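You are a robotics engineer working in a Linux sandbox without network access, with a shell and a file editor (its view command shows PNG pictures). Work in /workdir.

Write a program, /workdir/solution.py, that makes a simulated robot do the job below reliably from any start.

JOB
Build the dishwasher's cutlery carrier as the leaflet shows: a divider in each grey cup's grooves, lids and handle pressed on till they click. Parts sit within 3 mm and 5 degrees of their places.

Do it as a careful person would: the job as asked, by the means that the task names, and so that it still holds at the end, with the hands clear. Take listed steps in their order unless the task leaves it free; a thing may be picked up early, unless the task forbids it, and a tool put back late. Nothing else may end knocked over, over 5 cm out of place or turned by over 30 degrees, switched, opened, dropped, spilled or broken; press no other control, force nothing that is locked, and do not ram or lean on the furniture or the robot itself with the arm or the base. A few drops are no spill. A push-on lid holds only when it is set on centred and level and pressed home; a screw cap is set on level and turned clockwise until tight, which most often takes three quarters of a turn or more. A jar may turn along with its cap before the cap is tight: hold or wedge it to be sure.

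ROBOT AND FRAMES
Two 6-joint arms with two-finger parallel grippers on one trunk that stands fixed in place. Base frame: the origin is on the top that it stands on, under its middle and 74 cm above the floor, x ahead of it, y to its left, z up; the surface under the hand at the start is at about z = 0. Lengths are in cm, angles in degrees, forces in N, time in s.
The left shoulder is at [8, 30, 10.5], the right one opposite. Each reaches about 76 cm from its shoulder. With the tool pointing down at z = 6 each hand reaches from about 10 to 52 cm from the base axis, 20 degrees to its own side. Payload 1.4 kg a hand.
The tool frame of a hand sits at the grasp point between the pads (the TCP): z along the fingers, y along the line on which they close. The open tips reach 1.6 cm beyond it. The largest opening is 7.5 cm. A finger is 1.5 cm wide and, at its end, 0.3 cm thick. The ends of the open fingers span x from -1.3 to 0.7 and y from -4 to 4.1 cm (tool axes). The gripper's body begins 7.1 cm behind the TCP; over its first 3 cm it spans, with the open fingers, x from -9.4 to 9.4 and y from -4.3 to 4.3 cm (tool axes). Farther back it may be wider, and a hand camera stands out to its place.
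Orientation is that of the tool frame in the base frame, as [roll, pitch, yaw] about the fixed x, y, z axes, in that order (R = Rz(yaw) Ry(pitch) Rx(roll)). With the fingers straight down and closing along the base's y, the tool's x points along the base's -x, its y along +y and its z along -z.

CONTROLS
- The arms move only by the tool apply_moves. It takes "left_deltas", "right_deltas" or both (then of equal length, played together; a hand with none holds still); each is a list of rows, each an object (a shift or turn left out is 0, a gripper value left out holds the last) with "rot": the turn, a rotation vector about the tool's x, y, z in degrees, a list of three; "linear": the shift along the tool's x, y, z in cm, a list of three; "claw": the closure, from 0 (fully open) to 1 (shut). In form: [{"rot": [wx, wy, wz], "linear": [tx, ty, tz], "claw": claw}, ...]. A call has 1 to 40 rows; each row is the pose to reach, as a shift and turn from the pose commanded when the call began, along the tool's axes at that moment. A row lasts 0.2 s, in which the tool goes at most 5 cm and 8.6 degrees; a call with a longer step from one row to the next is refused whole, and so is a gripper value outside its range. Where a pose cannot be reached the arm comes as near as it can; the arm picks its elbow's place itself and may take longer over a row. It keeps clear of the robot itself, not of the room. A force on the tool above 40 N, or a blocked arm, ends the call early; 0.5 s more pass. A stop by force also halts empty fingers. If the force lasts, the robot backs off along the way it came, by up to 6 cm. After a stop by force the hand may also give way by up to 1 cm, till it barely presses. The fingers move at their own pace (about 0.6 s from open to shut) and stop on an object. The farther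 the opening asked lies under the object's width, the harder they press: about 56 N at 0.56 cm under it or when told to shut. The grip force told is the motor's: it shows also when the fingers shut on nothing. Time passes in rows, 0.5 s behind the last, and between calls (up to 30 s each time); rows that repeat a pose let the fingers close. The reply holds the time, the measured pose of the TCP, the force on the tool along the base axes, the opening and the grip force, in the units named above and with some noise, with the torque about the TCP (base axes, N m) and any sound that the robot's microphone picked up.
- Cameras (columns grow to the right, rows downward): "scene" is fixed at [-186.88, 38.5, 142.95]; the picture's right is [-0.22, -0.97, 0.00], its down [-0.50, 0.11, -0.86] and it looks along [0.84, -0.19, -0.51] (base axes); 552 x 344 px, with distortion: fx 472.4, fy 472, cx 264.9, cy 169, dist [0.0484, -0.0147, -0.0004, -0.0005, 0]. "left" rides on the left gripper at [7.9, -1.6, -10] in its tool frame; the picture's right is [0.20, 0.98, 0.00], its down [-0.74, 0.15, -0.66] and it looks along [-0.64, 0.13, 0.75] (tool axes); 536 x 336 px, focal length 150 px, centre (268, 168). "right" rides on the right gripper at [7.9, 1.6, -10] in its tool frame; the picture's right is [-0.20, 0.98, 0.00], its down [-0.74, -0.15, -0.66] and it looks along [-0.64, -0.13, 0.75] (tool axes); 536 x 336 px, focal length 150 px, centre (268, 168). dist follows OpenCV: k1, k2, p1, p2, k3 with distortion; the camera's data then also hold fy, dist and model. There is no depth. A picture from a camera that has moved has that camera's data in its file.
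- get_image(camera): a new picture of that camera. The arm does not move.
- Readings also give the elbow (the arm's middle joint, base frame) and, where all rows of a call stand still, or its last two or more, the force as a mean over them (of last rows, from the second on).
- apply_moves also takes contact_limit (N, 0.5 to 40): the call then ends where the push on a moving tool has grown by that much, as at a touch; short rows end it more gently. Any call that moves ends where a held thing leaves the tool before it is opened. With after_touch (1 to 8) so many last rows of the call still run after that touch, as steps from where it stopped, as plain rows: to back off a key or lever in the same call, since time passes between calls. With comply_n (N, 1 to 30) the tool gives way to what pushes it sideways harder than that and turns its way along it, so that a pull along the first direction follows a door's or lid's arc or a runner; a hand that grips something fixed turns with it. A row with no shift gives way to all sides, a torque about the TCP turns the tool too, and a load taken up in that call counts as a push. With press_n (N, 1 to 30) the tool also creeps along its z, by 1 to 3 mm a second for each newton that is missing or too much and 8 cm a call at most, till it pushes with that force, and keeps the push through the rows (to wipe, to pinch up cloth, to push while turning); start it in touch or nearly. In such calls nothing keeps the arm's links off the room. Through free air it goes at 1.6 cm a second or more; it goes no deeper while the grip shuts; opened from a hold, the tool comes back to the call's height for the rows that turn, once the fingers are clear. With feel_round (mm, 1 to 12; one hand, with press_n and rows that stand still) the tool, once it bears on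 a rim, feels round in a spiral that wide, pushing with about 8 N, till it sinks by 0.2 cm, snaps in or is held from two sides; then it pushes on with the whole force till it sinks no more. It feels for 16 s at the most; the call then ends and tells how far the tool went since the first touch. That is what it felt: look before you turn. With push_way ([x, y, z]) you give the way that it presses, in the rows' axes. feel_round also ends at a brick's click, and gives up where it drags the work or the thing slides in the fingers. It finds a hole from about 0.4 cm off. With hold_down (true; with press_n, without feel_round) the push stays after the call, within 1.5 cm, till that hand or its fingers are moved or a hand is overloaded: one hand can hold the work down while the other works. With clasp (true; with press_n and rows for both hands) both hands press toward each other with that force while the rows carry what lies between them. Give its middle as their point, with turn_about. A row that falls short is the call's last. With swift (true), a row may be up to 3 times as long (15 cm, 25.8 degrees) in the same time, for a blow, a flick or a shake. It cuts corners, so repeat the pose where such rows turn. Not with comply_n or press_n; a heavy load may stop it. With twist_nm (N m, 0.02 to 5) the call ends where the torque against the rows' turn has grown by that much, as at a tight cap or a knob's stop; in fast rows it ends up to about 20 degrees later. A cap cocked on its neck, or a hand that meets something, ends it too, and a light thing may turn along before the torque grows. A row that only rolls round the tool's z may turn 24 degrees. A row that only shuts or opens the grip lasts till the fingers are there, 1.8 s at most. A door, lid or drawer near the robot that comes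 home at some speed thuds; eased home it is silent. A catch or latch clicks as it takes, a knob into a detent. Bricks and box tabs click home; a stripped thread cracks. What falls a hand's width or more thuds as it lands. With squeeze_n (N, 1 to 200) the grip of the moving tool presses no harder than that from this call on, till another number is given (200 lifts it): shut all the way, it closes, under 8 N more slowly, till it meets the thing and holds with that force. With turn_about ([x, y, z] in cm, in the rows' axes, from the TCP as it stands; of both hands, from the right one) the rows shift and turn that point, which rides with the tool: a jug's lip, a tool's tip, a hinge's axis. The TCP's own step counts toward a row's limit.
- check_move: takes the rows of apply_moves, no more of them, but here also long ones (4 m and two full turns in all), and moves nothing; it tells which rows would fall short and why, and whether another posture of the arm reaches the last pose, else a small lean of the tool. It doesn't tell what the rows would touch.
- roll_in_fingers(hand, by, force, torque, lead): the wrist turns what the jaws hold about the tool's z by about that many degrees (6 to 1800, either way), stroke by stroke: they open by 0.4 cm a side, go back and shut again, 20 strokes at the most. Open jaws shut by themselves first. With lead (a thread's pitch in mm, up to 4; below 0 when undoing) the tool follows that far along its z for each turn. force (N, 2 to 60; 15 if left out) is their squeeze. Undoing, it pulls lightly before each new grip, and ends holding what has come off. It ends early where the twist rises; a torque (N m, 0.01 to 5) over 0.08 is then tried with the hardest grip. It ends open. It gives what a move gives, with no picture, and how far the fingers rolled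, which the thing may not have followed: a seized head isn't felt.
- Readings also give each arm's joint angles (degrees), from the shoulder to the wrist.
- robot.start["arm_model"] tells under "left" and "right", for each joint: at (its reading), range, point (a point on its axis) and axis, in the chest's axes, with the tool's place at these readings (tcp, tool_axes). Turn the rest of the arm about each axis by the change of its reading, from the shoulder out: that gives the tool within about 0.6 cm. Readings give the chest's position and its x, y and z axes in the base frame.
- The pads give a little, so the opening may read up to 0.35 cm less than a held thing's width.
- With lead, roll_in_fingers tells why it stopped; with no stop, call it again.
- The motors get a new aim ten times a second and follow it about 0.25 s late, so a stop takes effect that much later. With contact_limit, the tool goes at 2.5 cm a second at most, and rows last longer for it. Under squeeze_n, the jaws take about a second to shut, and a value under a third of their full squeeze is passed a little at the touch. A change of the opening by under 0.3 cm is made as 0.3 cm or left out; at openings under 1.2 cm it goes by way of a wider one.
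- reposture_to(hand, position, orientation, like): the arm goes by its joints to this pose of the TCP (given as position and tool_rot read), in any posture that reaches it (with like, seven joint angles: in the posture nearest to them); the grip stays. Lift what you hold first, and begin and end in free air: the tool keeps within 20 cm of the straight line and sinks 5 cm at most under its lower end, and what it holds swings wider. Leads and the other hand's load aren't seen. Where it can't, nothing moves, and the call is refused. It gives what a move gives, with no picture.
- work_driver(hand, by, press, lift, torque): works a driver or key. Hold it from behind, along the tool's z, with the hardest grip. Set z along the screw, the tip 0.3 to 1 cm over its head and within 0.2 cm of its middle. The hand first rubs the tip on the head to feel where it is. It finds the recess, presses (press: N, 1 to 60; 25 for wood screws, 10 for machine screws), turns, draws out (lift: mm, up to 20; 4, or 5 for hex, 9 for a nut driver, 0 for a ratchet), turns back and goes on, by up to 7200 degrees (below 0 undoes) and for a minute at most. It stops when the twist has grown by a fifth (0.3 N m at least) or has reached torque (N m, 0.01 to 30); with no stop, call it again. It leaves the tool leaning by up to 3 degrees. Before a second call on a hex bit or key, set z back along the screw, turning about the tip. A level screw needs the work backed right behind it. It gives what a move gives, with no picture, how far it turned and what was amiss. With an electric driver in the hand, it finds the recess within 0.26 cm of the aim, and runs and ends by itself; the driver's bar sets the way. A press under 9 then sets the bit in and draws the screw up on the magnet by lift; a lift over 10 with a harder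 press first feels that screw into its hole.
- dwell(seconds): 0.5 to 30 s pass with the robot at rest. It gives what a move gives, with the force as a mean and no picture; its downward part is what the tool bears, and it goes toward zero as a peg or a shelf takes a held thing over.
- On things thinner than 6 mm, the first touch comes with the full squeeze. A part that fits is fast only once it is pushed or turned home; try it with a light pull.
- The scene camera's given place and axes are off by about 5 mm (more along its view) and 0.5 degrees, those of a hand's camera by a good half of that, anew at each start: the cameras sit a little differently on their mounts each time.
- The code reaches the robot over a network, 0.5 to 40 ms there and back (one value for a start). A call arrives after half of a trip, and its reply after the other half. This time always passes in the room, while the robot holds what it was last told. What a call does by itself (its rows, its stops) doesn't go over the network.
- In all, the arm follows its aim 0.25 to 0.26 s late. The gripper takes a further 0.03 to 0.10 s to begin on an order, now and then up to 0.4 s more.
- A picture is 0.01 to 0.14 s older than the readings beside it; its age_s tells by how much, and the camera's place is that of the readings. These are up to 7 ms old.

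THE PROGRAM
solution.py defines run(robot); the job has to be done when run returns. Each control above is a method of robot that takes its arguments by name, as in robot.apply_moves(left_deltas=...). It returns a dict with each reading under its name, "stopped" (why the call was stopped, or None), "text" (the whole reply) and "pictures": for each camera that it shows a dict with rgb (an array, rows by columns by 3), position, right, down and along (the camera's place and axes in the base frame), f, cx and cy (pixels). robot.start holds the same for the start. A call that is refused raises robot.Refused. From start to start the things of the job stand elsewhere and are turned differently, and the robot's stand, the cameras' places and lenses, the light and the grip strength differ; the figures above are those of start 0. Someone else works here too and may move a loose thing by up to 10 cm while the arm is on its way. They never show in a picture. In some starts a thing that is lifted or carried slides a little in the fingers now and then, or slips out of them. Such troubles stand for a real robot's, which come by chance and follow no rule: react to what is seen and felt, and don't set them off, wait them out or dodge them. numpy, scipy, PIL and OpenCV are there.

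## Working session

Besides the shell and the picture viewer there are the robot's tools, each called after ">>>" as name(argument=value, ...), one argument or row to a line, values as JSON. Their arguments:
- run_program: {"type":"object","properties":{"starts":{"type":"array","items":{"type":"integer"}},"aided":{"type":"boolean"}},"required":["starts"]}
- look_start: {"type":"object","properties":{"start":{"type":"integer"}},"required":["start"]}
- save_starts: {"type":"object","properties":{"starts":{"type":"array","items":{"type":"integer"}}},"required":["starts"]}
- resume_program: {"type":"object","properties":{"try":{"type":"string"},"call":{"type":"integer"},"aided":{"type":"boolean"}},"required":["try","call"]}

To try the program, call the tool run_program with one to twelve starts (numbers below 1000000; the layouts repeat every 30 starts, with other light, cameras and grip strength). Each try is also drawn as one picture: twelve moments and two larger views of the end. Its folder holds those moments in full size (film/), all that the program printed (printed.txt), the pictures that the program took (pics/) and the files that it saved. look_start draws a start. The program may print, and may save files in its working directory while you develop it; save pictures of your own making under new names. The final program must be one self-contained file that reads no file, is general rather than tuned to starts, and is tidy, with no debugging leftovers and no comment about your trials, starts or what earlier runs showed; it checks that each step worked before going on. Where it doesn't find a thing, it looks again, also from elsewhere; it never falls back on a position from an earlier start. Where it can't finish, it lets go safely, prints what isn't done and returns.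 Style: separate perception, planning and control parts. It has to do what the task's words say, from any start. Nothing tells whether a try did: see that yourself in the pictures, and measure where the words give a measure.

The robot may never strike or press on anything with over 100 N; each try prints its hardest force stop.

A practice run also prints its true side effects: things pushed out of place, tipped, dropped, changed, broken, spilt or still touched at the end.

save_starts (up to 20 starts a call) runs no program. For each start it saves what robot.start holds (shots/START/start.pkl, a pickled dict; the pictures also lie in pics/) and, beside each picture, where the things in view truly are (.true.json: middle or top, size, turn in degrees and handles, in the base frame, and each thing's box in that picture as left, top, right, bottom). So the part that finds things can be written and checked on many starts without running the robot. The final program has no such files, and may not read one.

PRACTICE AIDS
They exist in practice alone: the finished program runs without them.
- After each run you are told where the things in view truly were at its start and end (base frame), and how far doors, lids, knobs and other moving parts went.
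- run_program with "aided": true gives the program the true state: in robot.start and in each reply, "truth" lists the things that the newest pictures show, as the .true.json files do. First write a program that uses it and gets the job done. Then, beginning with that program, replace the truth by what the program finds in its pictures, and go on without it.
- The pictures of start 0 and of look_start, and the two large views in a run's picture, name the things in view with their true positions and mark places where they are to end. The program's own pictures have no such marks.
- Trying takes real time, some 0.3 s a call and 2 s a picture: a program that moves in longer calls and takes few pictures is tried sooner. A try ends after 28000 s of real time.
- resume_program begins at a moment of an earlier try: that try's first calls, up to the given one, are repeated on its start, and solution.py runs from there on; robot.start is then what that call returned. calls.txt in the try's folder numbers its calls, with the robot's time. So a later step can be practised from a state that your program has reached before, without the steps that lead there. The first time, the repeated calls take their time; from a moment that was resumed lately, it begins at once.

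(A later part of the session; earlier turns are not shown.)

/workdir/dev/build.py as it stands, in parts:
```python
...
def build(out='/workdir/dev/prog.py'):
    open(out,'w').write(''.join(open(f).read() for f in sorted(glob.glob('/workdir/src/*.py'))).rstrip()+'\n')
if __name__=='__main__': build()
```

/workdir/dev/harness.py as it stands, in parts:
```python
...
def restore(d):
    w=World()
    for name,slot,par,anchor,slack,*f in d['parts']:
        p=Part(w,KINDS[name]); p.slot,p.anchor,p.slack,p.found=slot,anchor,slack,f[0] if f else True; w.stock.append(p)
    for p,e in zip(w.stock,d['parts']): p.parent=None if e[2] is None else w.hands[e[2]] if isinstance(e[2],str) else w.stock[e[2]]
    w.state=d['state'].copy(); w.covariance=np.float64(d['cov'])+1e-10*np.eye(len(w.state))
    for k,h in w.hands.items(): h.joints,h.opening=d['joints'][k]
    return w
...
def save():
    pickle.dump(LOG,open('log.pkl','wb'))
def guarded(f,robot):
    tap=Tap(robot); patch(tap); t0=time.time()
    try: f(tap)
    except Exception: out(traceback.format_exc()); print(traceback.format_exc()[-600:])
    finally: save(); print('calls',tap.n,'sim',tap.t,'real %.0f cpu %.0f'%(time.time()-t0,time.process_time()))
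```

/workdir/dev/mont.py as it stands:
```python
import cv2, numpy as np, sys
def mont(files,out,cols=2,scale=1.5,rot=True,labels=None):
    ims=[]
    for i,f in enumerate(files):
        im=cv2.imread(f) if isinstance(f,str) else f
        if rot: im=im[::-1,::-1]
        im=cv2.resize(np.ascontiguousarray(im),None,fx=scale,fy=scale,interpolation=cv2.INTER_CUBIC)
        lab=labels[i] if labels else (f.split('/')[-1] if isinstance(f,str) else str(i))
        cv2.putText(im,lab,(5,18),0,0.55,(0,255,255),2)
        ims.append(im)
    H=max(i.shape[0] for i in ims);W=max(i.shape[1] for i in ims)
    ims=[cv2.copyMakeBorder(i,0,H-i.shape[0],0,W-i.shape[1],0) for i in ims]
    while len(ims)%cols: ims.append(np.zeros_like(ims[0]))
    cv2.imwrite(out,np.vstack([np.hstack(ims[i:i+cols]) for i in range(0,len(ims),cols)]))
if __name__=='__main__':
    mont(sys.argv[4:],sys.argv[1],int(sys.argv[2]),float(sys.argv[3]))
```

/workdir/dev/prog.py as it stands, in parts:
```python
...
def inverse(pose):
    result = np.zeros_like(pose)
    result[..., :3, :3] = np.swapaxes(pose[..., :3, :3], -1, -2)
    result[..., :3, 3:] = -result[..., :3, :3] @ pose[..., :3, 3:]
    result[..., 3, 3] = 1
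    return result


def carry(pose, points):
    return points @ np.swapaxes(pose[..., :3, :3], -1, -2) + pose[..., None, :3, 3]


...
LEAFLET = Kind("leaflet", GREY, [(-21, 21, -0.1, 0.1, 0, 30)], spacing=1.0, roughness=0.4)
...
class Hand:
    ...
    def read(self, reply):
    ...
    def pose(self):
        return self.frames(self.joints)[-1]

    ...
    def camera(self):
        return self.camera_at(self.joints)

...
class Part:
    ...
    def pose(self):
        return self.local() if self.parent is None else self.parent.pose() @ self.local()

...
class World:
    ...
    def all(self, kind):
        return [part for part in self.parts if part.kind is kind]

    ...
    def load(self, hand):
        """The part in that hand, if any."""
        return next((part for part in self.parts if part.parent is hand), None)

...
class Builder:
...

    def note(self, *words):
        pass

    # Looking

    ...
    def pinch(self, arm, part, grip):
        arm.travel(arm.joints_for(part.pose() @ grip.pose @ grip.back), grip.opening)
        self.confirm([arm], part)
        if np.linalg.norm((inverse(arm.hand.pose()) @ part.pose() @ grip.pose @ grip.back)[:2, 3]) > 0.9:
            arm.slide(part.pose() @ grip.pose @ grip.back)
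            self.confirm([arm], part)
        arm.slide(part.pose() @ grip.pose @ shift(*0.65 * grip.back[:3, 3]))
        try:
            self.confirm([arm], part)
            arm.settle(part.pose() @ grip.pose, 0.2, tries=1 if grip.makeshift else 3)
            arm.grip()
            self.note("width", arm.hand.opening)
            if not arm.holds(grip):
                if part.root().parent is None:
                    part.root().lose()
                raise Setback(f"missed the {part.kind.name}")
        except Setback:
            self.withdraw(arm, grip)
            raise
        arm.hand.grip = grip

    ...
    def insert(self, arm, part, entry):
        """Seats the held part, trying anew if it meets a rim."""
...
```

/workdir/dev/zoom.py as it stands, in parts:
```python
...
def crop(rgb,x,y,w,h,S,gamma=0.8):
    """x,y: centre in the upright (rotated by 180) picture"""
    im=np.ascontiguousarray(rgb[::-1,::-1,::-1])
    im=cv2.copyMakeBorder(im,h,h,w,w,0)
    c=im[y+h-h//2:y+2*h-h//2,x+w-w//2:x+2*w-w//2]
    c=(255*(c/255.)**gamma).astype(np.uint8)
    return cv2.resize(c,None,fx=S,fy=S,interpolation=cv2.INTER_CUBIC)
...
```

```bash
cd /workdir; cat src/d_search.py
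```

```text
class View:
    """A picture, where its camera stood, and what the known things hide in it."""

    def __init__(self, world, picture):
        self.picture = picture
        self.to_camera = picture.to_camera()
        self.nearest = self.paint([box for part in world.parts for box in carry(part.pose(), part.kind.boxes)])

    def paint(self, boxes, values=None):
        """A layer that holds, for each pixel, the value (or else the distance) of the nearest box there."""
        layer = np.full(self.picture.blind.shape, np.inf, np.float32)
        boxes = carry(self.to_camera, np.reshape(boxes, (-1, 8, 3)))
        distances = np.linalg.norm(boxes, axis=2).min(1)
        for k in np.argsort(-distances):
            if boxes[k, :, 2].min() > 0.5:
                hull = cv2.convexHull(np.int32(self.picture.project(boxes[k]) + 0.5))
                cv2.fillConvexPoly(layer, hull, float((distances if values is None else values)[k]))
        return layer

    def seen(self, poses, points):
        """Pixels of a thing's points at each pose, and how much each counts: nothing if hidden, less if far."""
        points = carry(np.float32(self.to_camera @ poses), np.float32(points))
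        pixels, distances = self.picture.project(points), np.linalg.norm(points, axis=-1)
        free = self.picture.shows(points) & (distances < self.picture.lookup(self.nearest, pixels))
        return pixels, free * np.minimum(45 / distances, 1) ** 2


class Hunt:
    """Searches pictures for a thing on the table, together with what stands in it."""

    def __init__(self, world, pictures, root):
        self.views, self.rng, self.kind = [View(world, picture) for picture in pictures], world.rng, root.kind
        pieces = [(part.kind, inverse(root.pose()) @ part.pose()) for part in root.members()]
        self.boxes = np.concatenate([carry(pose, kind.boxes) for kind, pose in pieces])
        self.hues = np.concatenate([kind.box_hues for kind, _ in pieces])
        self.probes = np.concatenate([0.6 * self.boxes[:, k] + 0.4 * self.boxes.mean(1) for k in (0, 3, 5, 6)])
        rows = np.concatenate([np.dstack([carry(pose, solid.points), carry(pose, solid.points + 0.2 * solid.along),
                                          solid.outward @ pose[:3, :3].T])[solid.convex]
                               for solid, pose in [(kind.plain, pose) for kind, pose in pieces]])
        self.edges = np.float32(np.moveaxis(rows[self.rng.permutation(len(rows))[:150]], 2, 0))
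        self.enough = 0.6 * np.sqrt(len(pictures))

    def breadth(self, view, poses):
        """How much a view tells at each pose: little if it shows the thing edge-on."""
        sightlines = inverse(view.to_camera @ poses)[:, :3, 3] - self.kind.middle
        faces = 1 / (self.kind.plain.high - self.kind.plain.low)
        return np.minimum(2.5 * np.abs(sightlines) @ faces / np.linalg.norm(sightlines, axis=1) / np.linalg.norm(faces), 1)[:, None]

    def colouring(self, poses):
        """The share of the thing that has the right hue in the pictures, at each pose."""
        right = total = 0
        for view in self.views:
            pixels, weights = view.seen(poses, self.probes)
            weights = weights * self.breadth(view, poses)
            right += np.mean(weights * (view.picture.lookup(view.picture.hues, pixels) == np.tile(self.hues, 4)), 1)
            total += weights.mean(1)
        return right / np.maximum(total, self.enough)

    def outline(self, poses, samples=150):
        """How well the thing's edges match the pictures, at each pose."""
        (points, ahead, outward), matched, total = self.edges[:, :samples], 0, 0
        for view in self.views:
            eyes = np.float32(inverse(view.to_camera @ poses)[:, None, :3, 3])
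            facing = ((eyes - points) * outward > 0.05).any(2)
            weights = view.seen(poses, points)[1] * self.breadth(view, poses) * facing / (facing.sum(1, keepdims=True) + 1)
            match = view.picture.runs_along(*(carry(np.float32(view.to_camera @ poses), row) for row in (points, ahead)))
            matched, total = matched + (match * weights).sum(1), total + weights.sum(1)
        return matched / np.maximum(total, self.enough)

    def merit(self, poses):
        return self.outline(poses) + 0.4 * self.colouring(poses)

    def standing(self, count=3):
        """The likeliest distinct poses of the thing standing on the table, with their merits."""
        def poses(rows):
            return on_table(*rows.T) @ self.kind.rest

        period = 360 if self.kind is LEAFLET else 180
        cells = np.mgrid[-14:64:1.5, -78:50:1.5, 0:1].reshape(3, -1).T
        cells = cells[self.colouring(poses(cells)) > 0.25]
        rows = (cells[:, None] + np.outer(np.arange(0, period, 15), [0, 0, 1])).reshape(-1, 3)
        colouring = self.colouring(poses(rows))
        rows, colouring = rows[colouring > 0.45], colouring[colouring > 0.45]
        rows = rows[np.argsort(-self.outline(poses(rows), 24) - 0.2 * colouring)[:1200]]
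        for kept, apart, jitter in ((30, 1.5, 1.0), (10, 2.0, 0.5), (count, 2.5, 0)):
            if not len(rows):
                return []
            merits, best = self.merit(poses(rows)), []
            while len(best) < kept and merits.max() > 0:
                best.append((merits.max(), rows[merits.argmax()]))
                away = rows - best[-1][1]
                away[:, 2] = ((away[:, 2] + period / 2) % period - period / 2) / 12
                merits[np.linalg.norm(away, axis=1) < apart] = 0
            steps = self.rng.normal(0, jitter, (30, 3)) * [0.6, 0.6, 5] * (np.arange(30) > 0)[:, None]
            rows = np.reshape([row + steps for _, row in best], (-1, 3))
        return [(merit, poses(row[None])[0]) for merit, row in best]

    def tumbled(self, near, count=6):
        """The likeliest distinct poses of the thing lying anyhow about a place, bred from random ones."""
        def jolted(poses, turns, shifts):
            motions = np.zeros_like(poses) + np.eye(4)
            motions[:, :3, :3], motions[:, :3, 3] = turns.as_matrix(), shifts
            poses = poses @ middle @ motions @ inverse(middle)
            poses[:, 2, 3] -= np.minimum(lowest(poses), 0)
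            return poses

        def lowest(poses):
            return (poses[:, 2, :3] @ corners.T).min(1) + poses[:, 2, 3]

        def distinct(poses, merits, apart, most):
            marks = np.c_[carry(poses, self.kind.middle[None])[:, 0] / apart, np.abs(poses[:, :3, 1:3]).reshape(-1, 6) * 6 / apart]
            order = np.argsort(-merits)
            return order[np.sort(np.unique(np.int16(np.floor(marks[order])), axis=0, return_index=True)[1])[:most]]

        middle, corners, size = shift(*self.kind.middle), self.boxes.reshape(-1, 3), 80000
        turning = 1.3 / np.linalg.norm(self.kind.middle - self.kind.plain.low)
        faces = Rotation.from_euler("xy", [(0, 0), (180, 0), (90, 0), (0, 90)], degrees=True)[self.rng.integers(4, size=size)]
        leans = Rotation.from_rotvec(self.rng.normal(0, 0.7, (size, 3)) * self.rng.uniform(0, 1, (size, 1)) ** 2)
        poses = jolted(turn("z", self.rng.uniform(0, 360, size)) @ inverse(middle), leans * faces, 0)
        poses[:, :2, 3] += near[:2] + self.rng.normal(0, 6.5, (size, 2))
        poses[:, 2, 3] += 11 * self.rng.uniform(0, 1, size) ** 6 - lowest(poses)
        for kept, children, jitter, samples in ((2500, 10, 1.2, 0), (1200, 15, 0.9, 20), (500, 20, 0.6, 30), (120, 30, 0.45, 50),
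                                                (30, 50, 0.25, 80), (count, 1, 0, 150)):
            merits = 0.4 * self.colouring(poses) + (self.outline(poses, samples) if samples else 0)
            best = distinct(poses, merits, 3.0, kept)
            steps = self.rng.normal(0, jitter, (len(best) * children, 6)) * (np.arange(len(best) * children) % children > 0)[:, None]
            poses = jolted(np.repeat(poses[best], children, 0), Rotation.from_rotvec(turning * steps[:, :3]), steps[:, 3:])
        return poses

    def quality(self, pose, fits):
        """Rates a fitted pose by its edges, the telling hue inside its outline and other hues just outside it."""
        boxes, hue, counts = carry(pose, self.boxes), self.hues.max(), np.zeros(4)
        for view in self.views:
            body = np.uint8(view.paint(boxes, self.hues) == hue)
            free, right = view.picture.blind == 0, view.picture.hues == hue
            inside = free & (body > 0) & (view.paint(boxes) < view.nearest)
            wide, narrow = (cv2.dilate(body, np.ones((k, k))) for k in (9, 3))
            ring = free & (wide > narrow) & np.isinf(view.nearest)
            counts += right[inside].sum(), inside.sum(), np.sum(~right[ring]), ring.sum()
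        inside, outside = counts[::2] / (counts[1::2] + 10)
        score = mean_score(fits)
        self.detail = score, self.merit(pose[None])[0], inside, outside  # dev
        return score * self.merit(pose[None])[0] * min(inside / 0.8, 1) * (0.3 + 0.7 * outside)


class Sighting:
    """A place in one picture where a thing may be, though the camera's own place is still in doubt."""

    def __init__(self, world, hunt, root, pose):
        view, = hunt.views
        self.world, self.picture, self.kind, self.seen = world, view.picture, root.kind, view.to_camera @ pose
        with world.on_trial(root), world.as_in(self.picture) as hand:
            self.lay(root)
            fit = self.apply(root)
            self.seen = world.seen_from(hand, root)[0]
            self.quality = hunt.quality(inverse(view.to_camera) @ self.seen, [fit])

    def lay(self, root):
        pose = self.picture.hand.camera() @ self.seen
        root.lay(on_table(*pose[:2, 3], heading(pose)), 10)

    def apply(self, root):
        """Takes the thing to lie in this line of sight and fits it there."""
        sightline = shift(*self.kind.middle)
        sightline[:3, :3] = Rotation.align_vectors(inverse(self.seen)[:3, 3] - self.kind.middle, [0, 0, 1])[0].as_matrix()
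        information = np.linalg.inv(spread(0.5, 0.5, 4, 4, 4, 4, about=sightline))
        self.world.absorb(self.picture.hand, root, self.seen, information, np.zeros(6))
        return self.world.fit(self.picture.hand, self.picture, root)

    def shows(self, root):
        """Whether this is a known thing seen again; if so, the sighting takes over which way round it is."""
        pose, jacobian = self.world.seen_from(self.picture.hand, root)
        covariance = jacobian @ self.world.covariance @ jacobian.T + spread(0.4, 0.4, 0.4, 2, 2, 2)
        for seen in self.seen @ turn("z", [0, 180]):
            miss = to_twist(inverse(pose) @ seen)
            if miss @ np.linalg.solve(covariance, miss) < 20:
                self.seen = seen
                return True
        return False


def taken(world, root, pose):
    """Whether a thing at this pose would stand in another one that is already known."""
    return any(np.mean(np.all(np.abs(carry(inverse(part.pose()) @ pose, root.kind.dots) - part.kind.middle)
                              < part.kind.plain.high - part.kind.middle, 1)) > 0.1
               for part in world.parts if part.root() is not root)


def calibrate(world, pictures):
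    """Finds the green and blue things picture by picture, the clearest first, which ties the cameras together."""
    roots = {root.kind: root for root in world.missing() if root.kind in (GREEN_CUP, *LIDS)}
    sightings = []
    for picture, root in itertools.product(pictures, roots.values()):
        hunt = Hunt(world, [picture], root)
        sightings += [Sighting(world, hunt, root, pose) for merit, pose in hunt.standing() if merit > 0.7]
    for sighting in sorted(sightings, key=lambda sighting: -sighting.quality):
        if sighting.quality < 0.45:
            break
        with world.as_in(sighting.picture) as hand:
            root = next(filter(sighting.shows, world.all(sighting.kind)), None)
            spare = [part for part in world.missing() if part.kind is sighting.kind]
            if root is None and spare and not taken(world, spare[0], hand.camera() @ sighting.seen):
                root = spare[0]
                sighting.lay(root)
            if root:
                sighting.apply(root)
    for root in reversed(world.parts):
        if taken(world, root, root.pose()):
            root.lose()


def fit_in_all(world, pictures, root, pose):
    """Takes a thing to lie about there and fits it and what stands in it in each picture, the nearest first."""
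    root.lay(pose, 0.5)
    fits = []
    for picture in sorted(pictures, key=lambda picture: -picture.size_of(root.kind, picture.to_camera() @ pose))[:6]:
        with world.as_in(picture) as hand:
            fits += [world.fit(hand, picture, part) for part in world.largest_first(hand, picture) if part.root() is root]
    return fits


def find(world, pictures, root, near=None, seats=(), strictness=1.0):
    """Searches the pictures together for a missing thing and tracks it if it shows.

    It may stand anywhere on the table, have tumbled near a place or have fallen into one of the seats.
    """
    def rated(pose, rating):
        with world.on_trial(root):
            fits = fit_in_all(world, pictures, root, pose)
            return rating(fits), root.pose()

    hunt = Hunt(world, pictures, root)
    places = [rated(pose, lambda fits: hunt.quality(root.pose(), fits))
              for _, pose in hunt.standing() if not taken(world, root, pose)]
    if near is not None:
        places += [rated(pose, lambda fits: 0.85 * hunt.quality(root.pose(), fits)) for pose in hunt.tumbled(near)]
    places += [rated(seat.pose(), lambda fits: mean_score(fits) - 0.3) for seat in seats]
    quality, pose = max(places, key=lambda place: place[0], default=(0, None))
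    world.log = places  # dev
    if quality > strictness * root.kind.least_quality:
        fit_in_all(world, pictures, root, pose)
    return root.found
```

```bash
cd /workdir; cat > dev/final.py <<'E'
"""writes the self-contained solution.py from src, without the development hooks"""
import glob,re,ast
src=''.join(open(f).read() for f in sorted(glob.glob('/workdir/src/*.py')))
src=src.replace("    def note(self, *words):\n        pass\n\n","")
src=''.join(l for l in src.splitlines(True) if 'self.note(' not in l and not l.rstrip().endswith('# dev')).rstrip()+'\n'
ast.parse(src); open('/workdir/solution.py','w').write(src); print(len(src.splitlines()),'lines')
E
cat > dev/stub.sh <<'E'
cat > /workdir/solution.py <<'F'
import sys; sys.path.insert(0,'/workdir/dev')
from harness import *
CFG['calls']=1; CFG['ck']=('grey cup','green cup','divider','slotted lid','handle')
def run(robot): guarded(prog.run,robot)
F
E
python3 dev/final.py; grep -n "note\|dev" solution.py | head; python3 -c "import solution"; python3 -m pyflakes solution.py 2>&1 | head
```

```text
2208 lines
75:    """The covariance of a twist, from three deviations in cm and three in degrees along a pose's axes."""
python3.13: No module named pyflakes
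```

>>> run_program(
  starts=[60,61,62,63,64,66,67,69],
)

```text
start 60: the program ran to its end; ended at 554 s after 336 calls; force stops 0; side effects: none; picture: runs/018_start60/film.png
truly, at the start (base frame, cm): carrier frame middle [20.3, -8.7, 1.8], turned -86.0 degrees; cutlery cup middle [7.6, 9.5, 5.0], turned -107.0 degrees; divider middle [26.8, -32.7, 5.7], turned 1.0 degrees; cutlery cup middle [35.9, 23.6, 5.0], turned 95.0 degrees; divider middle [34.6, -32.6, 5.7], turned 1.0 degrees; cutlery cup middle [17.6, 25.2, 5.0], turned 44.0 degrees; divider middle [42.4, -32.5, 5.7], turned 1.0 degrees; small-parts cup middle [38.3, 12.2, 5.0], turned 118.0 degrees; slotted lid middle [32.6, -23.2, 1.3], turned -93.0 degrees; slotted lid middle [38.0, -6.2, 1.3], turned -104.0 degrees; slotted lid middle [34.7, -15.1, 1.3], turned -92.0 degrees; mesh lid middle [35.9, 2.7, 1.3], turned -87.0 degrees; carrier handle middle [30.7, -42.8, 10.1], turned -4.0 degrees; divider stand middle [34.6, -32.6, 1.5], turned 1.0 degrees; hot handle middle [33.9, 34.0, 1.3], turned -70.0 degrees; dome nut middle [41.4, 39.0, 1.1], turned -90.0 degrees
truly, at the end (base frame, cm): carrier frame middle [20.3, -8.8, 1.8], turned -86.0 degrees; cutlery cup middle [20.1, -5.6, 5.4], turned -86.0 degrees; divider middle [20.6, -11.8, 5.2], turned 94.0 degrees; cutlery cup middle [19.6, 0.6, 5.4], turned 94.0 degrees; divider middle [20.1, -5.6, 5.2], turned 94.0 degrees; cutlery cup middle [20.5, -11.8, 5.4], turned 94.0 degrees; divider middle [19.6, 0.5, 5.2], turned 93.0 degrees; small-parts cup middle [21.0, -18.1, 5.4], turned 95.0 degrees; slotted lid middle [20.5, -11.8, 11.1], turned -86.0 degrees; slotted lid middle [19.6, 0.6, 11.1], turned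 -86.0 degrees; slotted lid middle [20.1, -5.6, 11.1], turned -86.0 degrees; mesh lid middle [21.0, -18.1, 11.1], turned -86.0 degrees; carrier handle middle [20.3, -8.8, 9.3], turned 94.0 degrees; bell cover middle [24.9, 43.5, 1.4], turned -90.0 degrees; bonnet nut middle [17.4, 35.0, 0.8], turned -90.0 degrees; handle stand middle [30.7, -42.8, 1.7], turned -4.0 degrees
The carrier is built.

start 61: the program ran to its end; ended at 640 s after 370 calls; force stops 0; side effects: none; picture: runs/018_start61/film.png
truly, at the start (base frame, cm): carrier frame middle [20.7, -11.5, 1.8], turned 177.0 degrees; cutlery cup middle [14.2, 10.0, 5.0], turned -123.0 degrees; divider middle [22.0, -26.8, 5.7], turned -4.0 degrees; cutlery cup middle [33.0, 33.3, 5.0], turned 100.0 degrees; divider middle [29.8, -27.3, 5.7], turned -4.0 degrees; cutlery cup middle [18.9, 25.3, 5.0], turned -72.0 degrees; divider middle [37.5, -27.8, 5.7], turned -4.0 degrees; small-parts cup middle [31.8, 17.2, 5.0], turned -84.0 degrees; slotted lid middle [42.5, -17.9, 1.3], turned 108.0 degrees; slotted lid middle [45.9, -0.1, 1.3], turned -73.0 degrees; slotted lid middle [26.6, 2.2, 1.3], turned -38.0 degrees; mesh lid middle [44.9, 28.5, 1.3], turned 64.0 degrees; carrier handle middle [27.5, -36.3, 10.1], turned 2.0 degrees; divider stand middle [29.8, -27.3, 1.5], turned -4.0 degrees; hot handle middle [38.9, 44.0, 1.3], turned -70.0 degrees; bell cover middle [29.9, 45.0, 1.4], turned -90.0 degrees
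truly, at the end (base frame, cm): carrier frame middle [22.8, -8.3, 1.8], turned -116.0 degrees; cutlery cup middle [26.8, 0.2, 5.4], turned -115.0 degrees; divider middle [21.4, -11.0, 5.2], turned 64.0 degrees; cutlery cup middle [24.1, -5.5, 5.4], turned 64.0 degrees; divider middle [26.8, 0.2, 5.2], turned 65.0 degrees; cutlery cup middle [21.4, -11.0, 5.4], turned -116.0 degrees; divider middle [24.1, -5.5, 5.2], turned 64.0 degrees; small-parts cup middle [18.7, -16.6, 5.4], turned -116.0 degrees; slotted lid middle [26.8, 0.2, 11.1], turned -115.0 degrees; slotted lid middle [21.4, -11.0, 11.1], turned -116.0 degrees; slotted lid middle [24.1, -5.5, 11.1], turned -116.0 degrees; mesh lid middle [18.7, -16.6, 11.1], turned -116.0 degrees; carrier handle middle [22.8, -8.3, 9.3], turned 64.0 degrees; filter housing middle [25.4, -52.0, 6.0], turned -90.0 degrees; handle stand middle [27.5, -36.3, 1.7], turned 2.0 degrees; filter housing middle [15.4, -52.0, 6.0], turned -90.0 degrees
The carrier is built.

start 62: the program ran to its end; ended at 567 s after 341 calls; force stops 0; side effects: none; picture: runs/018_start62/film.png
truly, at the start (base frame, cm): carrier frame middle [25.1, -11.6, 1.8], turned 88.0 degrees; cutlery cup middle [31.4, 11.9, 5.0], turned -85.0 degrees; divider middle [26.7, -33.1, 5.7], turned 1.0 degrees; cutlery cup middle [55.8, 16.7, 5.0], turned 177.0 degrees; divider middle [34.5, -32.9, 5.7], turned 1.0 degrees; cutlery cup middle [-0.5, 14.8, 5.0], turned 150.0 degrees; divider middle [42.3, -32.7, 5.7], turned 1.0 degrees; small-parts cup middle [33.0, 21.3, 5.0], turned -73.0 degrees; slotted lid middle [39.5, -24.0, 1.3], turned -94.0 degrees; slotted lid middle [41.6, -6.2, 1.3], turned -89.0 degrees; slotted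 lid middle [37.7, -14.6, 1.3], turned -80.0 degrees; mesh lid middle [40.1, 2.9, 1.3], turned -94.0 degrees; carrier handle middle [29.4, -44.6, 10.1], turned -2.0 degrees; hot handle middle [38.9, 34.0, 1.3], turned -70.0 degrees; divider stand middle [34.5, -32.9, 1.5], turned 1.0 degrees; bell cover middle [29.9, 35.0, 1.4], turned -90.0 degrees
truly, at the end (base frame, cm): carrier frame middle [25.1, -11.5, 1.8], turned 88.0 degrees; cutlery cup middle [25.4, -2.2, 5.4], turned -92.0 degrees; divider middle [25.1, -14.6, 5.2], turned 88.0 degrees; cutlery cup middle [25.2, -8.4, 5.4], turned 88.0 degrees; divider middle [25.2, -8.4, 5.2], turned 88.0 degrees; cutlery cup middle [25.1, -14.6, 5.4], turned 88.0 degrees; divider middle [25.4, -2.1, 5.2], turned 88.0 degrees; small-parts cup middle [24.8, -20.8, 5.4], turned 88.0 degrees; slotted lid middle [25.2, -8.4, 11.1], turned -92.0 degrees; slotted lid middle [25.4, -2.2, 11.1], turned -92.0 degrees; slotted lid middle [25.1, -14.6, 11.1], turned -92.0 degrees; mesh lid middle [24.8, -20.8, 11.1], turned -92.0 degrees; carrier handle middle [25.1, -11.5, 9.3], turned 88.0 degrees; bonnet nut middle [22.4, 35.0, 0.8], turned -90.0 degrees; bell cover middle [29.9, 35.0, 1.4], turned -90.0 degrees; bell cover middle [29.9, 43.5, 1.4], turned -90.0 degrees
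The carrier is built.

start 63: the program ran to its end; ended at 592 s after 360 calls; force stops 0; side effects: none; picture: runs/018_start63/film.png
truly, at the start (base frame, cm): carrier frame middle [18.5, -15.5, 1.8], turned -94.0 degrees; cutlery cup middle [22.8, 9.2, 5.0], turned 58.0 degrees; divider middle [30.4, -35.3, 5.7], turned 0.0 degrees; cutlery cup middle [55.4, 22.9, 5.0], turned 37.0 degrees; divider middle [38.2, -35.3, 5.7], turned 0.0 degrees; cutlery cup middle [6.8, 14.3, 5.0], turned 126.0 degrees; divider middle [46.0, -35.3, 5.7], turned 0.0 degrees; small-parts cup middle [38.0, 14.1, 5.0], turned -83.0 degrees; slotted lid middle [42.6, -21.0, 1.3], turned -100.0 degrees; slotted lid middle [36.9, -8.8, 1.3], turned -90.0 degrees; slotted lid middle [31.6, -18.6, 1.3], turned 172.0 degrees; mesh lid middle [40.8, 4.3, 1.3], turned -72.0 degrees; carrier handle middle [35.3, -44.2, 10.1], turned 1.0 degrees; hot handle middle [38.9, 34.0, 1.3], turned -70.0 degrees; divider stand middle [38.2, -35.3, 1.5], turned 0.0 degrees; bell cover middle [29.9, 35.0, 1.4], turned -90.0 degrees
truly, at the end (base frame, cm): carrier frame middle [21.3, -10.9, 1.8], turned -95.0 degrees; cutlery cup middle [22.1, -1.6, 5.4], turned 85.0 degrees; divider middle [21.0, -13.9, 5.2], turned 85.0 degrees; cutlery cup middle [21.0, -13.9, 5.4], turned -95.0 degrees; divider middle [22.1, -1.6, 5.2], turned 85.0 degrees; cutlery cup middle [21.5, -7.7, 5.4], turned 85.0 degrees; divider middle [21.6, -7.7, 5.2], turned 85.0 degrees; small-parts cup middle [20.4, -20.2, 5.4], turned -95.0 degrees; slotted lid middle [21.5, -7.7, 11.1], turned -95.0 degrees; slotted lid middle [22.1, -1.6, 11.1], turned -95.0 degrees; slotted lid middle [21.0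, -13.9, 11.1], turned 85.0 degrees; mesh lid middle [20.4, -20.2, 11.1], turned -95.0 degrees; carrier handle middle [21.3, -10.9, 9.3], turned 85.0 degrees; bonnet nut middle [22.4, 35.0, 0.8], turned -90.0 degrees; bonnet nut middle [22.4, 43.5, 0.8], turned -90.0 degrees; bell cover middle [29.9, 35.0, 1.4], turned -90.0 degrees
The carrier is built.

start 64: the program ran to its end; ended at 556 s after 324 calls; force stops 0; side effects: none; picture: runs/018_start64/film.png
truly, at the start (base frame, cm): carrier frame middle [17.1, -2.6, 1.8], turned 113.0 degrees; cutlery cup middle [15.6, 19.9, 5.0], turned 24.0 degrees; divider middle [26.0, -23.3, 5.7], turned 14.0 degrees; cutlery cup middle [40.4, 33.5, 5.0], turned -98.0 degrees; divider middle [33.5, -21.4, 5.7], turned 13.0 degrees; cutlery cup middle [27.8, 28.5, 5.0], turned -135.0 degrees; divider middle [41.1, -19.3, 5.7], turned 13.0 degrees; small-parts cup middle [42.7, 22.7, 5.0], turned -177.0 degrees; slotted lid middle [33.3, -10.8, 1.3], turned -74.0 degrees; slotted lid middle [41.3, 4.2, 1.3], turned -98.0 degrees; slotted lid middle [41.3, -3.6, 1.3], turned -110.0 degrees; mesh lid middle [38.0, 12.3, 1.3], turned -78.0 degrees; carrier handle middle [37.6, -32.2, 10.2], turned 23.0 degrees; divider stand middle [33.6, -21.3, 1.5], turned 13.0 degrees; handle stand middle [37.3, -31.6, 1.7], turned 23.0 degrees; hot handle middle [38.9, 44.0, 1.3], turned -70.0 degrees
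truly, at the end (base frame, cm): carrier frame middle [17.1, -2.5, 1.8], turned 113.0 degrees; cutlery cup middle [18.3, -5.3, 5.4], turned -67.0 degrees; divider middle [15.8, 0.4, 5.2], turned 113.0 degrees; cutlery cup middle [15.8, 0.3, 5.4], turned 113.0 degrees; divider middle [13.4, 6.2, 5.2], turned 112.0 degrees; cutlery cup middle [13.4, 6.1, 5.4], turned 113.0 degrees; divider middle [18.3, -5.3, 5.2], turned 113.0 degrees; small-parts cup middle [20.7, -11.1, 5.4], turned 113.0 degrees; slotted lid middle [13.4, 6.1, 11.1], turned -67.0 degrees; slotted lid middle [15.8, 0.3, 11.1], turned -67.0 degrees; slotted lid middle [18.3, -5.3, 11.1], turned -67.0 degrees; mesh lid middle [20.7, -11.1, 11.1], turned -67.0 degrees; carrier handle middle [17.1, -2.5, 9.3], turned 113.0 degrees; filter housing middle [25.4, -52.0, 6.0], turned -90.0 degrees; filter housing middle [15.4, -52.0, 6.0], turned -90.0 degrees; bonnet nut middle [22.4, 45.0, 0.8], turned -90.0 degrees
The carrier is built.

start 66: the program ran to its end; ended at 573 s after 343 calls; force stops 0; side effects: none; picture: runs/018_start66/film.png
truly, at the start (base frame, cm): carrier frame middle [22.6, -12.4, 1.8], turned 87.0 degrees; cutlery cup middle [5.4, 12.7, 5.0], turned 13.0 degrees; divider middle [19.9, -38.5, 5.7], turned 4.0 degrees; cutlery cup middle [41.5, 17.9, 5.0], turned -83.0 degrees; divider middle [27.7, -38.0, 5.7], turned 4.0 degrees; cutlery cup middle [25.0, 11.0, 5.0], turned -139.0 degrees; divider middle [35.5, -37.5, 5.7], turned 4.0 degrees; small-parts cup middle [43.2, 8.3, 5.0], turned 79.0 degrees; slotted lid middle [37.5, -28.8, 1.3], turned -91.0 degrees; slotted lid middle [46.3, -11.1, 1.3], turned 90.0 degrees; slotted lid middle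 [45.6, -19.3, 1.3], turned -83.0 degrees; mesh lid middle [35.8, -1.7, 1.3], turned -67.0 degrees; carrier handle middle [43.9, -49.7, 10.1], turned 8.0 degrees; hot handle middle [38.9, 29.0, 1.3], turned -70.0 degrees; dome nut middle [46.4, 34.0, 1.1], turned -90.0 degrees; cold handle middle [38.9, 39.0, 1.3], turned -35.0 degrees
truly, at the end (base frame, cm): carrier frame middle [22.5, -12.5, 1.8], turned 87.0 degrees; cutlery cup middle [22.8, -9.3, 5.4], turned -93.0 degrees; divider middle [22.4, -15.5, 5.2], turned 86.0 degrees; cutlery cup middle [22.4, -15.6, 5.4], turned 86.0 degrees; divider middle [22.8, -9.3, 5.2], turned 86.0 degrees; cutlery cup middle [23.0, -3.1, 5.4], turned -93.0 degrees; divider middle [23.0, -3.1, 5.2], turned 87.0 degrees; small-parts cup middle [22.0, -21.8, 5.4], turned 86.0 degrees; slotted lid middle [23.0, -3.1, 11.1], turned -94.0 degrees; slotted lid middle [22.8, -9.3, 11.1], turned 86.0 degrees; slotted lid middle [22.4, -15.6, 11.1], turned -94.0 degrees; mesh lid middle [22.0, -21.8, 11.1], turned -94.0 degrees; carrier handle middle [22.5, -12.5, 9.3], turned 87.0 degrees; bonnet nut middle [22.4, 38.5, 0.8], turned -90.0 degrees; bell cover middle [29.9, 38.5, 1.4], turned -90.0 degrees; divider stand middle [27.7, -37.9, 1.5], turned 4.0 degrees
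Setback: no free way for the right arm
The carrier is built.

start 67: the program ran to its end; ended at 576 s after 335 calls; force stops 0; side effects: none; picture: runs/018_start67/film.png
truly, at the start (base frame, cm): carrier frame middle [20.8, -20.3, 1.8], turned -88.0 degrees; cutlery cup middle [28.0, 11.8, 5.0], turned -165.0 degrees; divider middle [21.6, -43.5, 5.7], turned 0.0 degrees; cutlery cup middle [43.1, 12.0, 5.0], turned 135.0 degrees; divider middle [29.4, -43.5, 5.7], turned 0.0 degrees; cutlery cup middle [15.4, 8.6, 5.0], turned -52.0 degrees; divider middle [37.2, -43.5, 5.7], turned 0.0 degrees; small-parts cup middle [34.7, 0.9, 5.0], turned -91.0 degrees; slotted lid middle [36.9, -34.9, 1.3], turned -95.0 degrees; slotted lid middle [37.3, -16.0, 1.3], turned -98.0 degrees; slotted lid middle [39.1, -26.1, 1.3], turned -89.0 degrees; mesh lid middle [34.1, -7.5, 1.3], turned 91.0 degrees; carrier handle middle [28.1, -52.7, 10.1], turned 7.0 degrees; filter housing middle [20.4, -72.0, 6.0], turned -90.0 degrees; dome nut middle [41.4, 29.0, 1.1], turned -90.0 degrees; cold handle middle [33.9, 34.0, 1.3], turned -35.0 degrees
truly, at the end (base frame, cm): carrier frame middle [21.2, -10.5, 1.8], turned -95.0 degrees; cutlery cup middle [21.5, -7.5, 5.4], turned -95.0 degrees; divider middle [21.5, -7.4, 5.2], turned 85.0 degrees; cutlery cup middle [21.0, -13.6, 5.4], turned 85.0 degrees; divider middle [22.0, -1.2, 5.2], turned 85.0 degrees; cutlery cup middle [22.0, -1.2, 5.4], turned -95.0 degrees; divider middle [21.0, -13.6, 5.2], turned 85.0 degrees; small-parts cup middle [20.4, -19.8, 5.4], turned -95.0 degrees; slotted lid middle [21.0, -13.6, 11.1], turned 85.0 degrees; slotted lid middle [22.0, -1.2, 11.1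], turned -95.0 degrees; slotted lid middle [21.5, -7.5, 11.1], turned -95.0 degrees; mesh lid middle [20.4, -19.8, 11.1], turned 85.0 degrees; carrier handle middle [21.2, -10.5, 9.3], turned 85.0 degrees; bell cover middle [24.9, 33.5, 1.4], turned -90.0 degrees; divider stand middle [29.4, -43.3, 1.5], turned -1.0 degrees; bonnet nut middle [17.4, 33.5, 0.8], turned -90.0 degrees
The carrier is built.

start 69: the program ran to its end; ended at 627 s after 370 calls; force stops 0; side effects: none; picture: runs/018_start69/film.png
truly, at the start (base frame, cm): carrier frame middle [21.4, -14.9, 1.8], turned -90.0 degrees; cutlery cup middle [26.3, 6.5, 5.0], turned -10.0 degrees; divider middle [19.8, -37.7, 5.7], turned -4.0 degrees; cutlery cup middle [32.7, 17.4, 5.0], turned -84.0 degrees; divider middle [27.6, -38.2, 5.7], turned -4.0 degrees; cutlery cup middle [17.2, 20.5, 5.0], turned 92.0 degrees; divider middle [35.4, -38.7, 5.7], turned -4.0 degrees; small-parts cup middle [44.4, 11.1, 5.0], turned -13.0 degrees; slotted lid middle [33.6, -29.3, 1.3], turned 87.0 degrees; slotted lid middle [37.2, -3.7, 1.3], turned -152.0 degrees; slotted lid middle [33.6, -16.2, 1.3], turned -106.0 degrees; mesh lid middle [7.2, -15.4, 1.3], turned 3.0 degrees; carrier handle middle [30.3, -46.7, 10.1], turned 0.0 degrees; dome nut middle [41.4, 34.0, 1.1], turned -90.0 degrees; hot handle middle [33.9, 29.0, 1.3], turned -70.0 degrees; filter housing middle [10.4, -67.0, 6.0], turned -90.0 degrees
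truly, at the end (base frame, cm): carrier frame middle [24.7, -10.7, 1.8], turned -85.0 degrees; cutlery cup middle [23.9, -1.4, 5.4], turned -85.0 degrees; divider middle [24.4, -7.6, 5.2], turned 95.0 degrees; cutlery cup middle [25.0, -13.8, 5.4], turned -85.0 degrees; divider middle [24.0, -1.3, 5.2], turned 95.0 degrees; cutlery cup middle [24.5, -7.6, 5.4], turned 95.0 degrees; divider middle [25.0, -13.7, 5.2], turned 95.0 degrees; small-parts cup middle [25.6, -20.0, 5.4], turned -85.0 degrees; slotted lid middle [23.9, -1.4, 11.1], turned 95.0 degrees; slotted lid middle [25.0, -13.8, 11.1], turned 95.0 degrees; slotted lid middle [24.5, -7.6, 11.1], turned -85.0 degrees; mesh lid middle [25.6, -20.0, 11.1], turned -85.0 degrees; carrier handle middle [24.7, -10.7, 9.3], turned 95.0 degrees; bell cover middle [24.9, 38.5, 1.4], turned -90.0 degrees; divider stand middle [27.6, -38.2, 1.5], turned -4.0 degrees; bonnet nut middle [17.4, 38.5, 0.8], turned -90.0 degrees
Setback: no way to seat a divider
Setback: out of the right arm's reach
The carrier is built.
```

View /workdir/runs/018_start69/film.png

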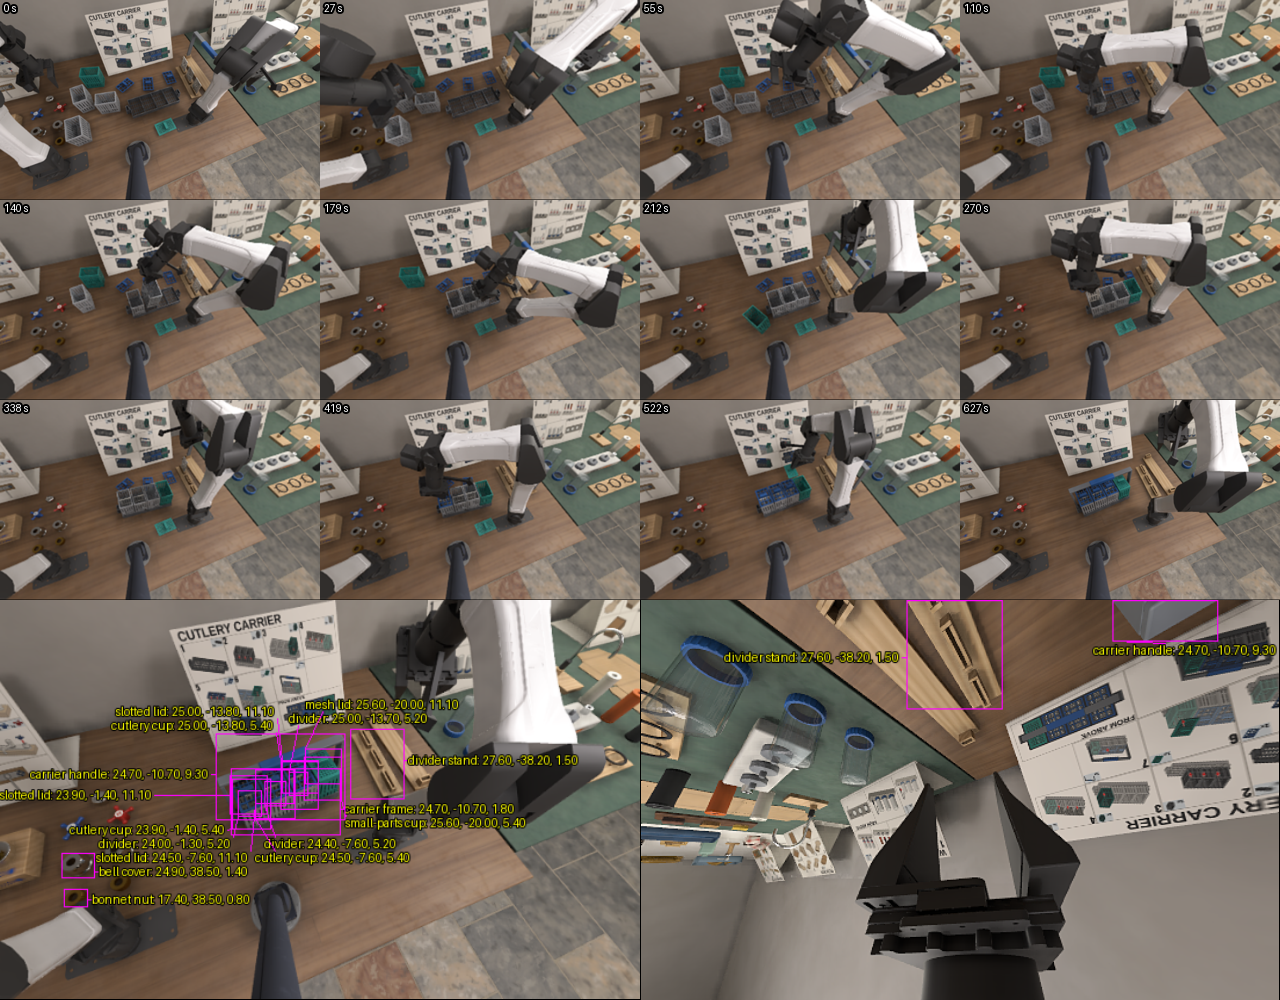

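```bash
cd /workdir; cp solution.py dev/solution_018.py; ls runs/018_start69; du -sh runs; df -h /workdir | tail -1
```

```text
calls.txt
film
film.png
pics
printed.txt
solution.py
4.4G	runs
/dev/vda        252G  6.0G   76G   8% /
```

```bash
cd /workdir; ls runs/018_start69/film | head -20; python3 - <<'E'
from PIL import Image
import glob
ims=[]
for d in sorted(glob.glob('runs/018_start*')):
    f=sorted(glob.glob(d+'/film/*'))
    im=Image.open(f[0]); print(im.size,end=' '); w,h=im.size
    ims.append(im.crop((int(w*.15),0,int(w*.7),int(h*.5))).resize((352,200)))
M=Image.new('RGB',(352*4,400))
for k,im in enumerate(ims): M.paste(im,(352*(k%4),200*(k//4)))
M.save('dev/m.png')
E
```

```text
00_0s.png
01_27s.png
02_55s.png
03_110s.png
04_140s.png
05_179s.png
06_212s.png
07_270s.png
08_338s.png
09_419s.png
10_522s.png
11_627s.png
(640, 400) (640, 400) (640, 400) (640, 400) (640, 400) (640, 400) (640, 400) (640, 400) 
```

View /workdir/dev/m.png

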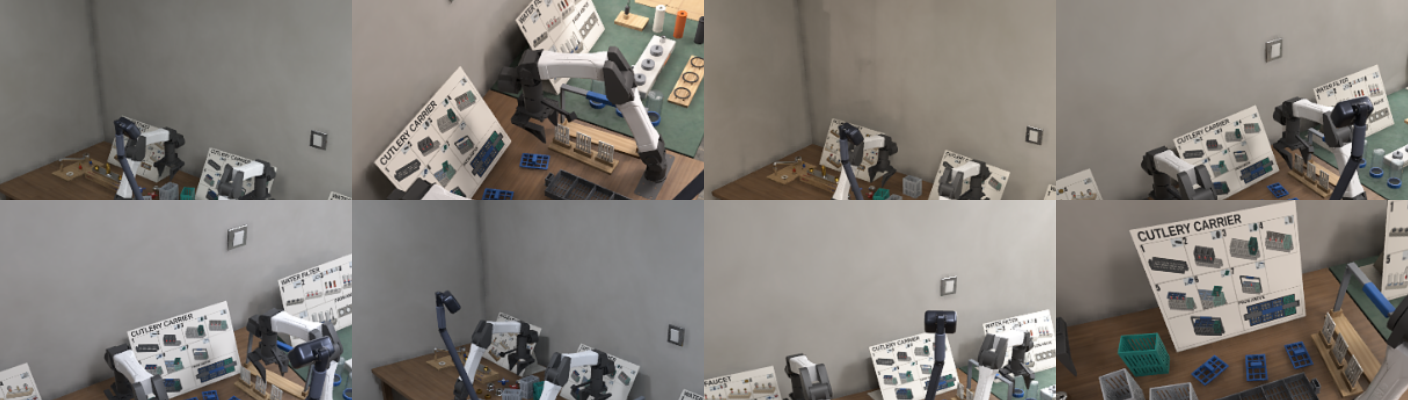

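```bash
cd /workdir/dev; cat util.py | head -40; cat > t_leaflet.py <<'E'
from harness import *
import glob
from PIL import Image
ims=[]
for d in sorted(glob.glob('/workdir/runs/015_start*')+glob.glob('/workdir/runs/014_start*')):
    L=[e for e in pickle.load(open(d+'/log.pkl','rb')) if e['kind']=='pic' and 'after' in e]
    best=None
    u,v=np.meshgrid(np.linspace(-21,21,210),np.linspace(30,0,150))
    for e in L[::2]:
        w=restore(e['before']); lf=w.all(LEAFLET)
        if not lf: continue
        h=w.hands[e['h']]; P=lf[0].pose(); pts=carry(inverse(h.camera())@P,np.c_[u.ravel(),0*u.ravel(),v.ravel()])
        px=e['pic']['f']*pts[:,:2]/np.maximum(pts[:,2:],.1)+[e['pic']['cx'],e['pic']['cy']]
        ok=(pts[:,2]>1)&(px>0).all(1)&(px<[536,200]).all(1)
        s=ok[-210*60:].mean()**4*np.ptp(px[ok],axis=0).prod() if ok.any() else 0
        if best is None or s>best[0]: best=(s,e,px)
    s,e,px=best; f=sorted(glob.glob(d+'/pics/*_'+e['h']+'.png'))
    allp=sorted(glob.glob(d+'/pics/*.png')); 
    ims.append((d,e['k'],e['n'],px,allp))
print(ims[0][1:3],ims[0][4][:6])
pickle.dump(ims,open('/tmp/lf.pkl','wb'))
E
python3 t_leaflet.py; grep -n "def pic\|def load" *.py | head
```

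```text
import os; os.environ['OMP_NUM_THREADS']='1'; os.environ['OPENBLAS_NUM_THREADS']='1'
import sys,pickle,time,numpy as np,cv2
sys.path.insert(0,'/workdir/dev')
from prog import *
from mont import mont
np.set_printoptions(precision=2,suppress=True,linewidth=200)
KIND={'cutlery cup':GREY_CUP,'small-parts cup':GREEN_CUP,'slotted lid':BLUE_LID,'mesh lid':GREEN_LID,'divider':DIVIDER,'carrier frame':FRAME,'carrier handle':HANDLE,'divider stand':DIVIDER_STAND,'handle stand':HANDLE_STAND}
def tpose(t): return shift(*t['centre'][:2],t['foot_top_z'][0])@turn('z',t['yaw'])
def overlay(w,hand,pic,S=3,fits=None,parts=None):
    im=cv2.resize(np.ascontiguousarray((255*(pic.rgb[...,::-1]/255.)**.8).astype(np.uint8)),None,fx=S,fy=S,interpolation=cv2.INTER_CUBIC)
    sc=w.poses_in(hand)
    for p,T in sc.items():
        if parts and p not in parts: continue
        e=Edges.in_view(pic,p.kind.fine,T,[(k.kind.plain,v) for k,v in sc.items() if k is not p],2000)
        for u,v in (pic.project(carry(T,e.points))+.5)*S-.5: cv2.circle(im,(int(u*8),int(v*8)),6,(0,255,255) if p.parent is hand else (0,0,255),-1,cv2.LINE_AA,3)
    c,_=cv2.findContours(cv2.resize(pic.blind,None,fx=S,fy=S),cv2.RETR_LIST,cv2.CHAIN_APPROX_SIMPLE); cv2.drawContours(im,c,-1,(0,255,0),1)
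    return im
def mkpic(hand,shot):
    return Picture(shot,hand)
(56, 152) ['/workdir/runs/014_start32/pics/000_left.png', '/workdir/runs/014_start32/pics/000_right.png', '/workdir/runs/014_start32/pics/000_scene.png', '/workdir/runs/014_start32/pics/006_left.png', '/workdir/runs/014_start32/pics/008_left.png', '/workdir/runs/014_start32/pics/010_left.png']
harness.py:50:    def picture(s):
harness.py:85:def load_checkpoint(path,tap):
prog.py:787:    def load(self, hand):
prog.py:1792:    def picture(self):
prog_old.py:772:    def load(self, hand):
prog_old.py:1626:    def picture(self):
showlog.py:4:def pics(run): return [e for e in pickle.load(open(f'/workdir/runs/{run}/log.pkl','rb')) if e['kind']=='pic']
solution_018.py:787:    def load(self, hand):
solution_018.py:1790:    def picture(self):
view.py:3:def load(run):
```

```bash
cd /workdir/dev; python3 - <<'E'
import pickle,numpy as np,cv2,glob
ims=[]
for d,k,n,px,allp in pickle.load(open('/tmp/lf.pkl','rb')):
    f=[p for p in allp if '/%03d_'%n in p][0]; im=cv2.imread(f)
    r=cv2.remap(im,np.float32(px.reshape(150,210,2)),None,cv2.INTER_CUBIC)
    r=cv2.resize(r,None,fx=1.4,fy=1.4,interpolation=cv2.INTER_CUBIC); cv2.putText(r,d[-2:],(260,20),0,.6,(0,0,255),2); ims.append(r)
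M=np.vstack([np.hstack(ims[k:k+4]) for k in range(0,16,4)]); cv2.imwrite('m.png',M)
E
```

```text
Traceback (most recent call last):
  File "<stdin>", line 4, in <module>
IndexError: list index out of range
```

View /workdir/dev/m.png

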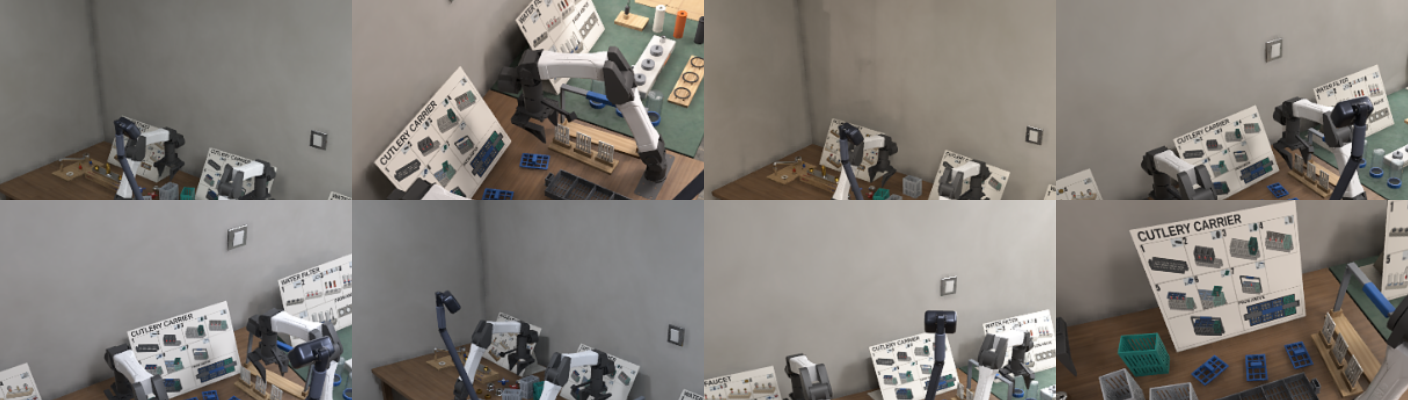

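```bash
cd /workdir/dev; sed -n 1,14p view.py; ls ../runs/014_start32/pics/*.png | wc -l;  ls ../runs/014_start32/pics/*.png | sed -n 55,62p
```

```text
"""view.py RUN 'indices' [cols] [scale] [crop x0,y0,x1,y1] ; overlay of the tracked models"""
from harness import *
def load(run):
    import glob
    d=glob.glob(f'/workdir/runs/{run}')[0]
    P=[e for e in pickle.load(open(d+'/log.pkl','rb')) if e['kind']=='pic']
    F=sorted(glob.glob(d+'/pics/*.png'),key=lambda f:int(os.path.basename(f).split('_')[0]))[-len(P):]
    class Lazy(dict):
        def __missing__(s,k): return cv2.imread(s['file'])[...,::-1].copy()
    for e,f in zip(P,F): e['pic']=Lazy(e['pic'],file=f)
    return P
def world_of(e,which='after'):
    d=dict(e.get(which) or e['before'])
    if d['cov'] is None: d['cov']=np.eye(len(d['state']))
121
../runs/014_start32/pics/163_right.png
../runs/014_start32/pics/166_right.png
../runs/014_start32/pics/170_right.png
../runs/014_start32/pics/173_right.png
../runs/014_start32/pics/175_right.png
../runs/014_start32/pics/179_right.png
../runs/014_start32/pics/181_right.png
../runs/014_start32/pics/183_right.png
```

```bash
cd /workdir/dev; python3 - <<'E'
import pickle,numpy as np,cv2,glob,os
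ims=[]
for d,k,n,px,allp in pickle.load(open('/tmp/lf.pkl','rb')):
    F=sorted(allp,key=lambda f:int(os.path.basename(f).split('_')[0]))[3:]; im=cv2.imread(F[k])
    r=cv2.remap(im,np.float32(px.reshape(150,210,2)),None,cv2.INTER_CUBIC)
    r=cv2.resize(r,None,fx=1.3,fy=1.3,interpolation=cv2.INTER_CUBIC); cv2.putText(r,d[-2:],(240,20),0,.6,(0,0,255),2); ims.append(r)
M=np.vstack([np.hstack(ims[k:k+4]) for k in range(0,16,4)]); cv2.imwrite('m.png',M)
E
```

```text
(no output)
```

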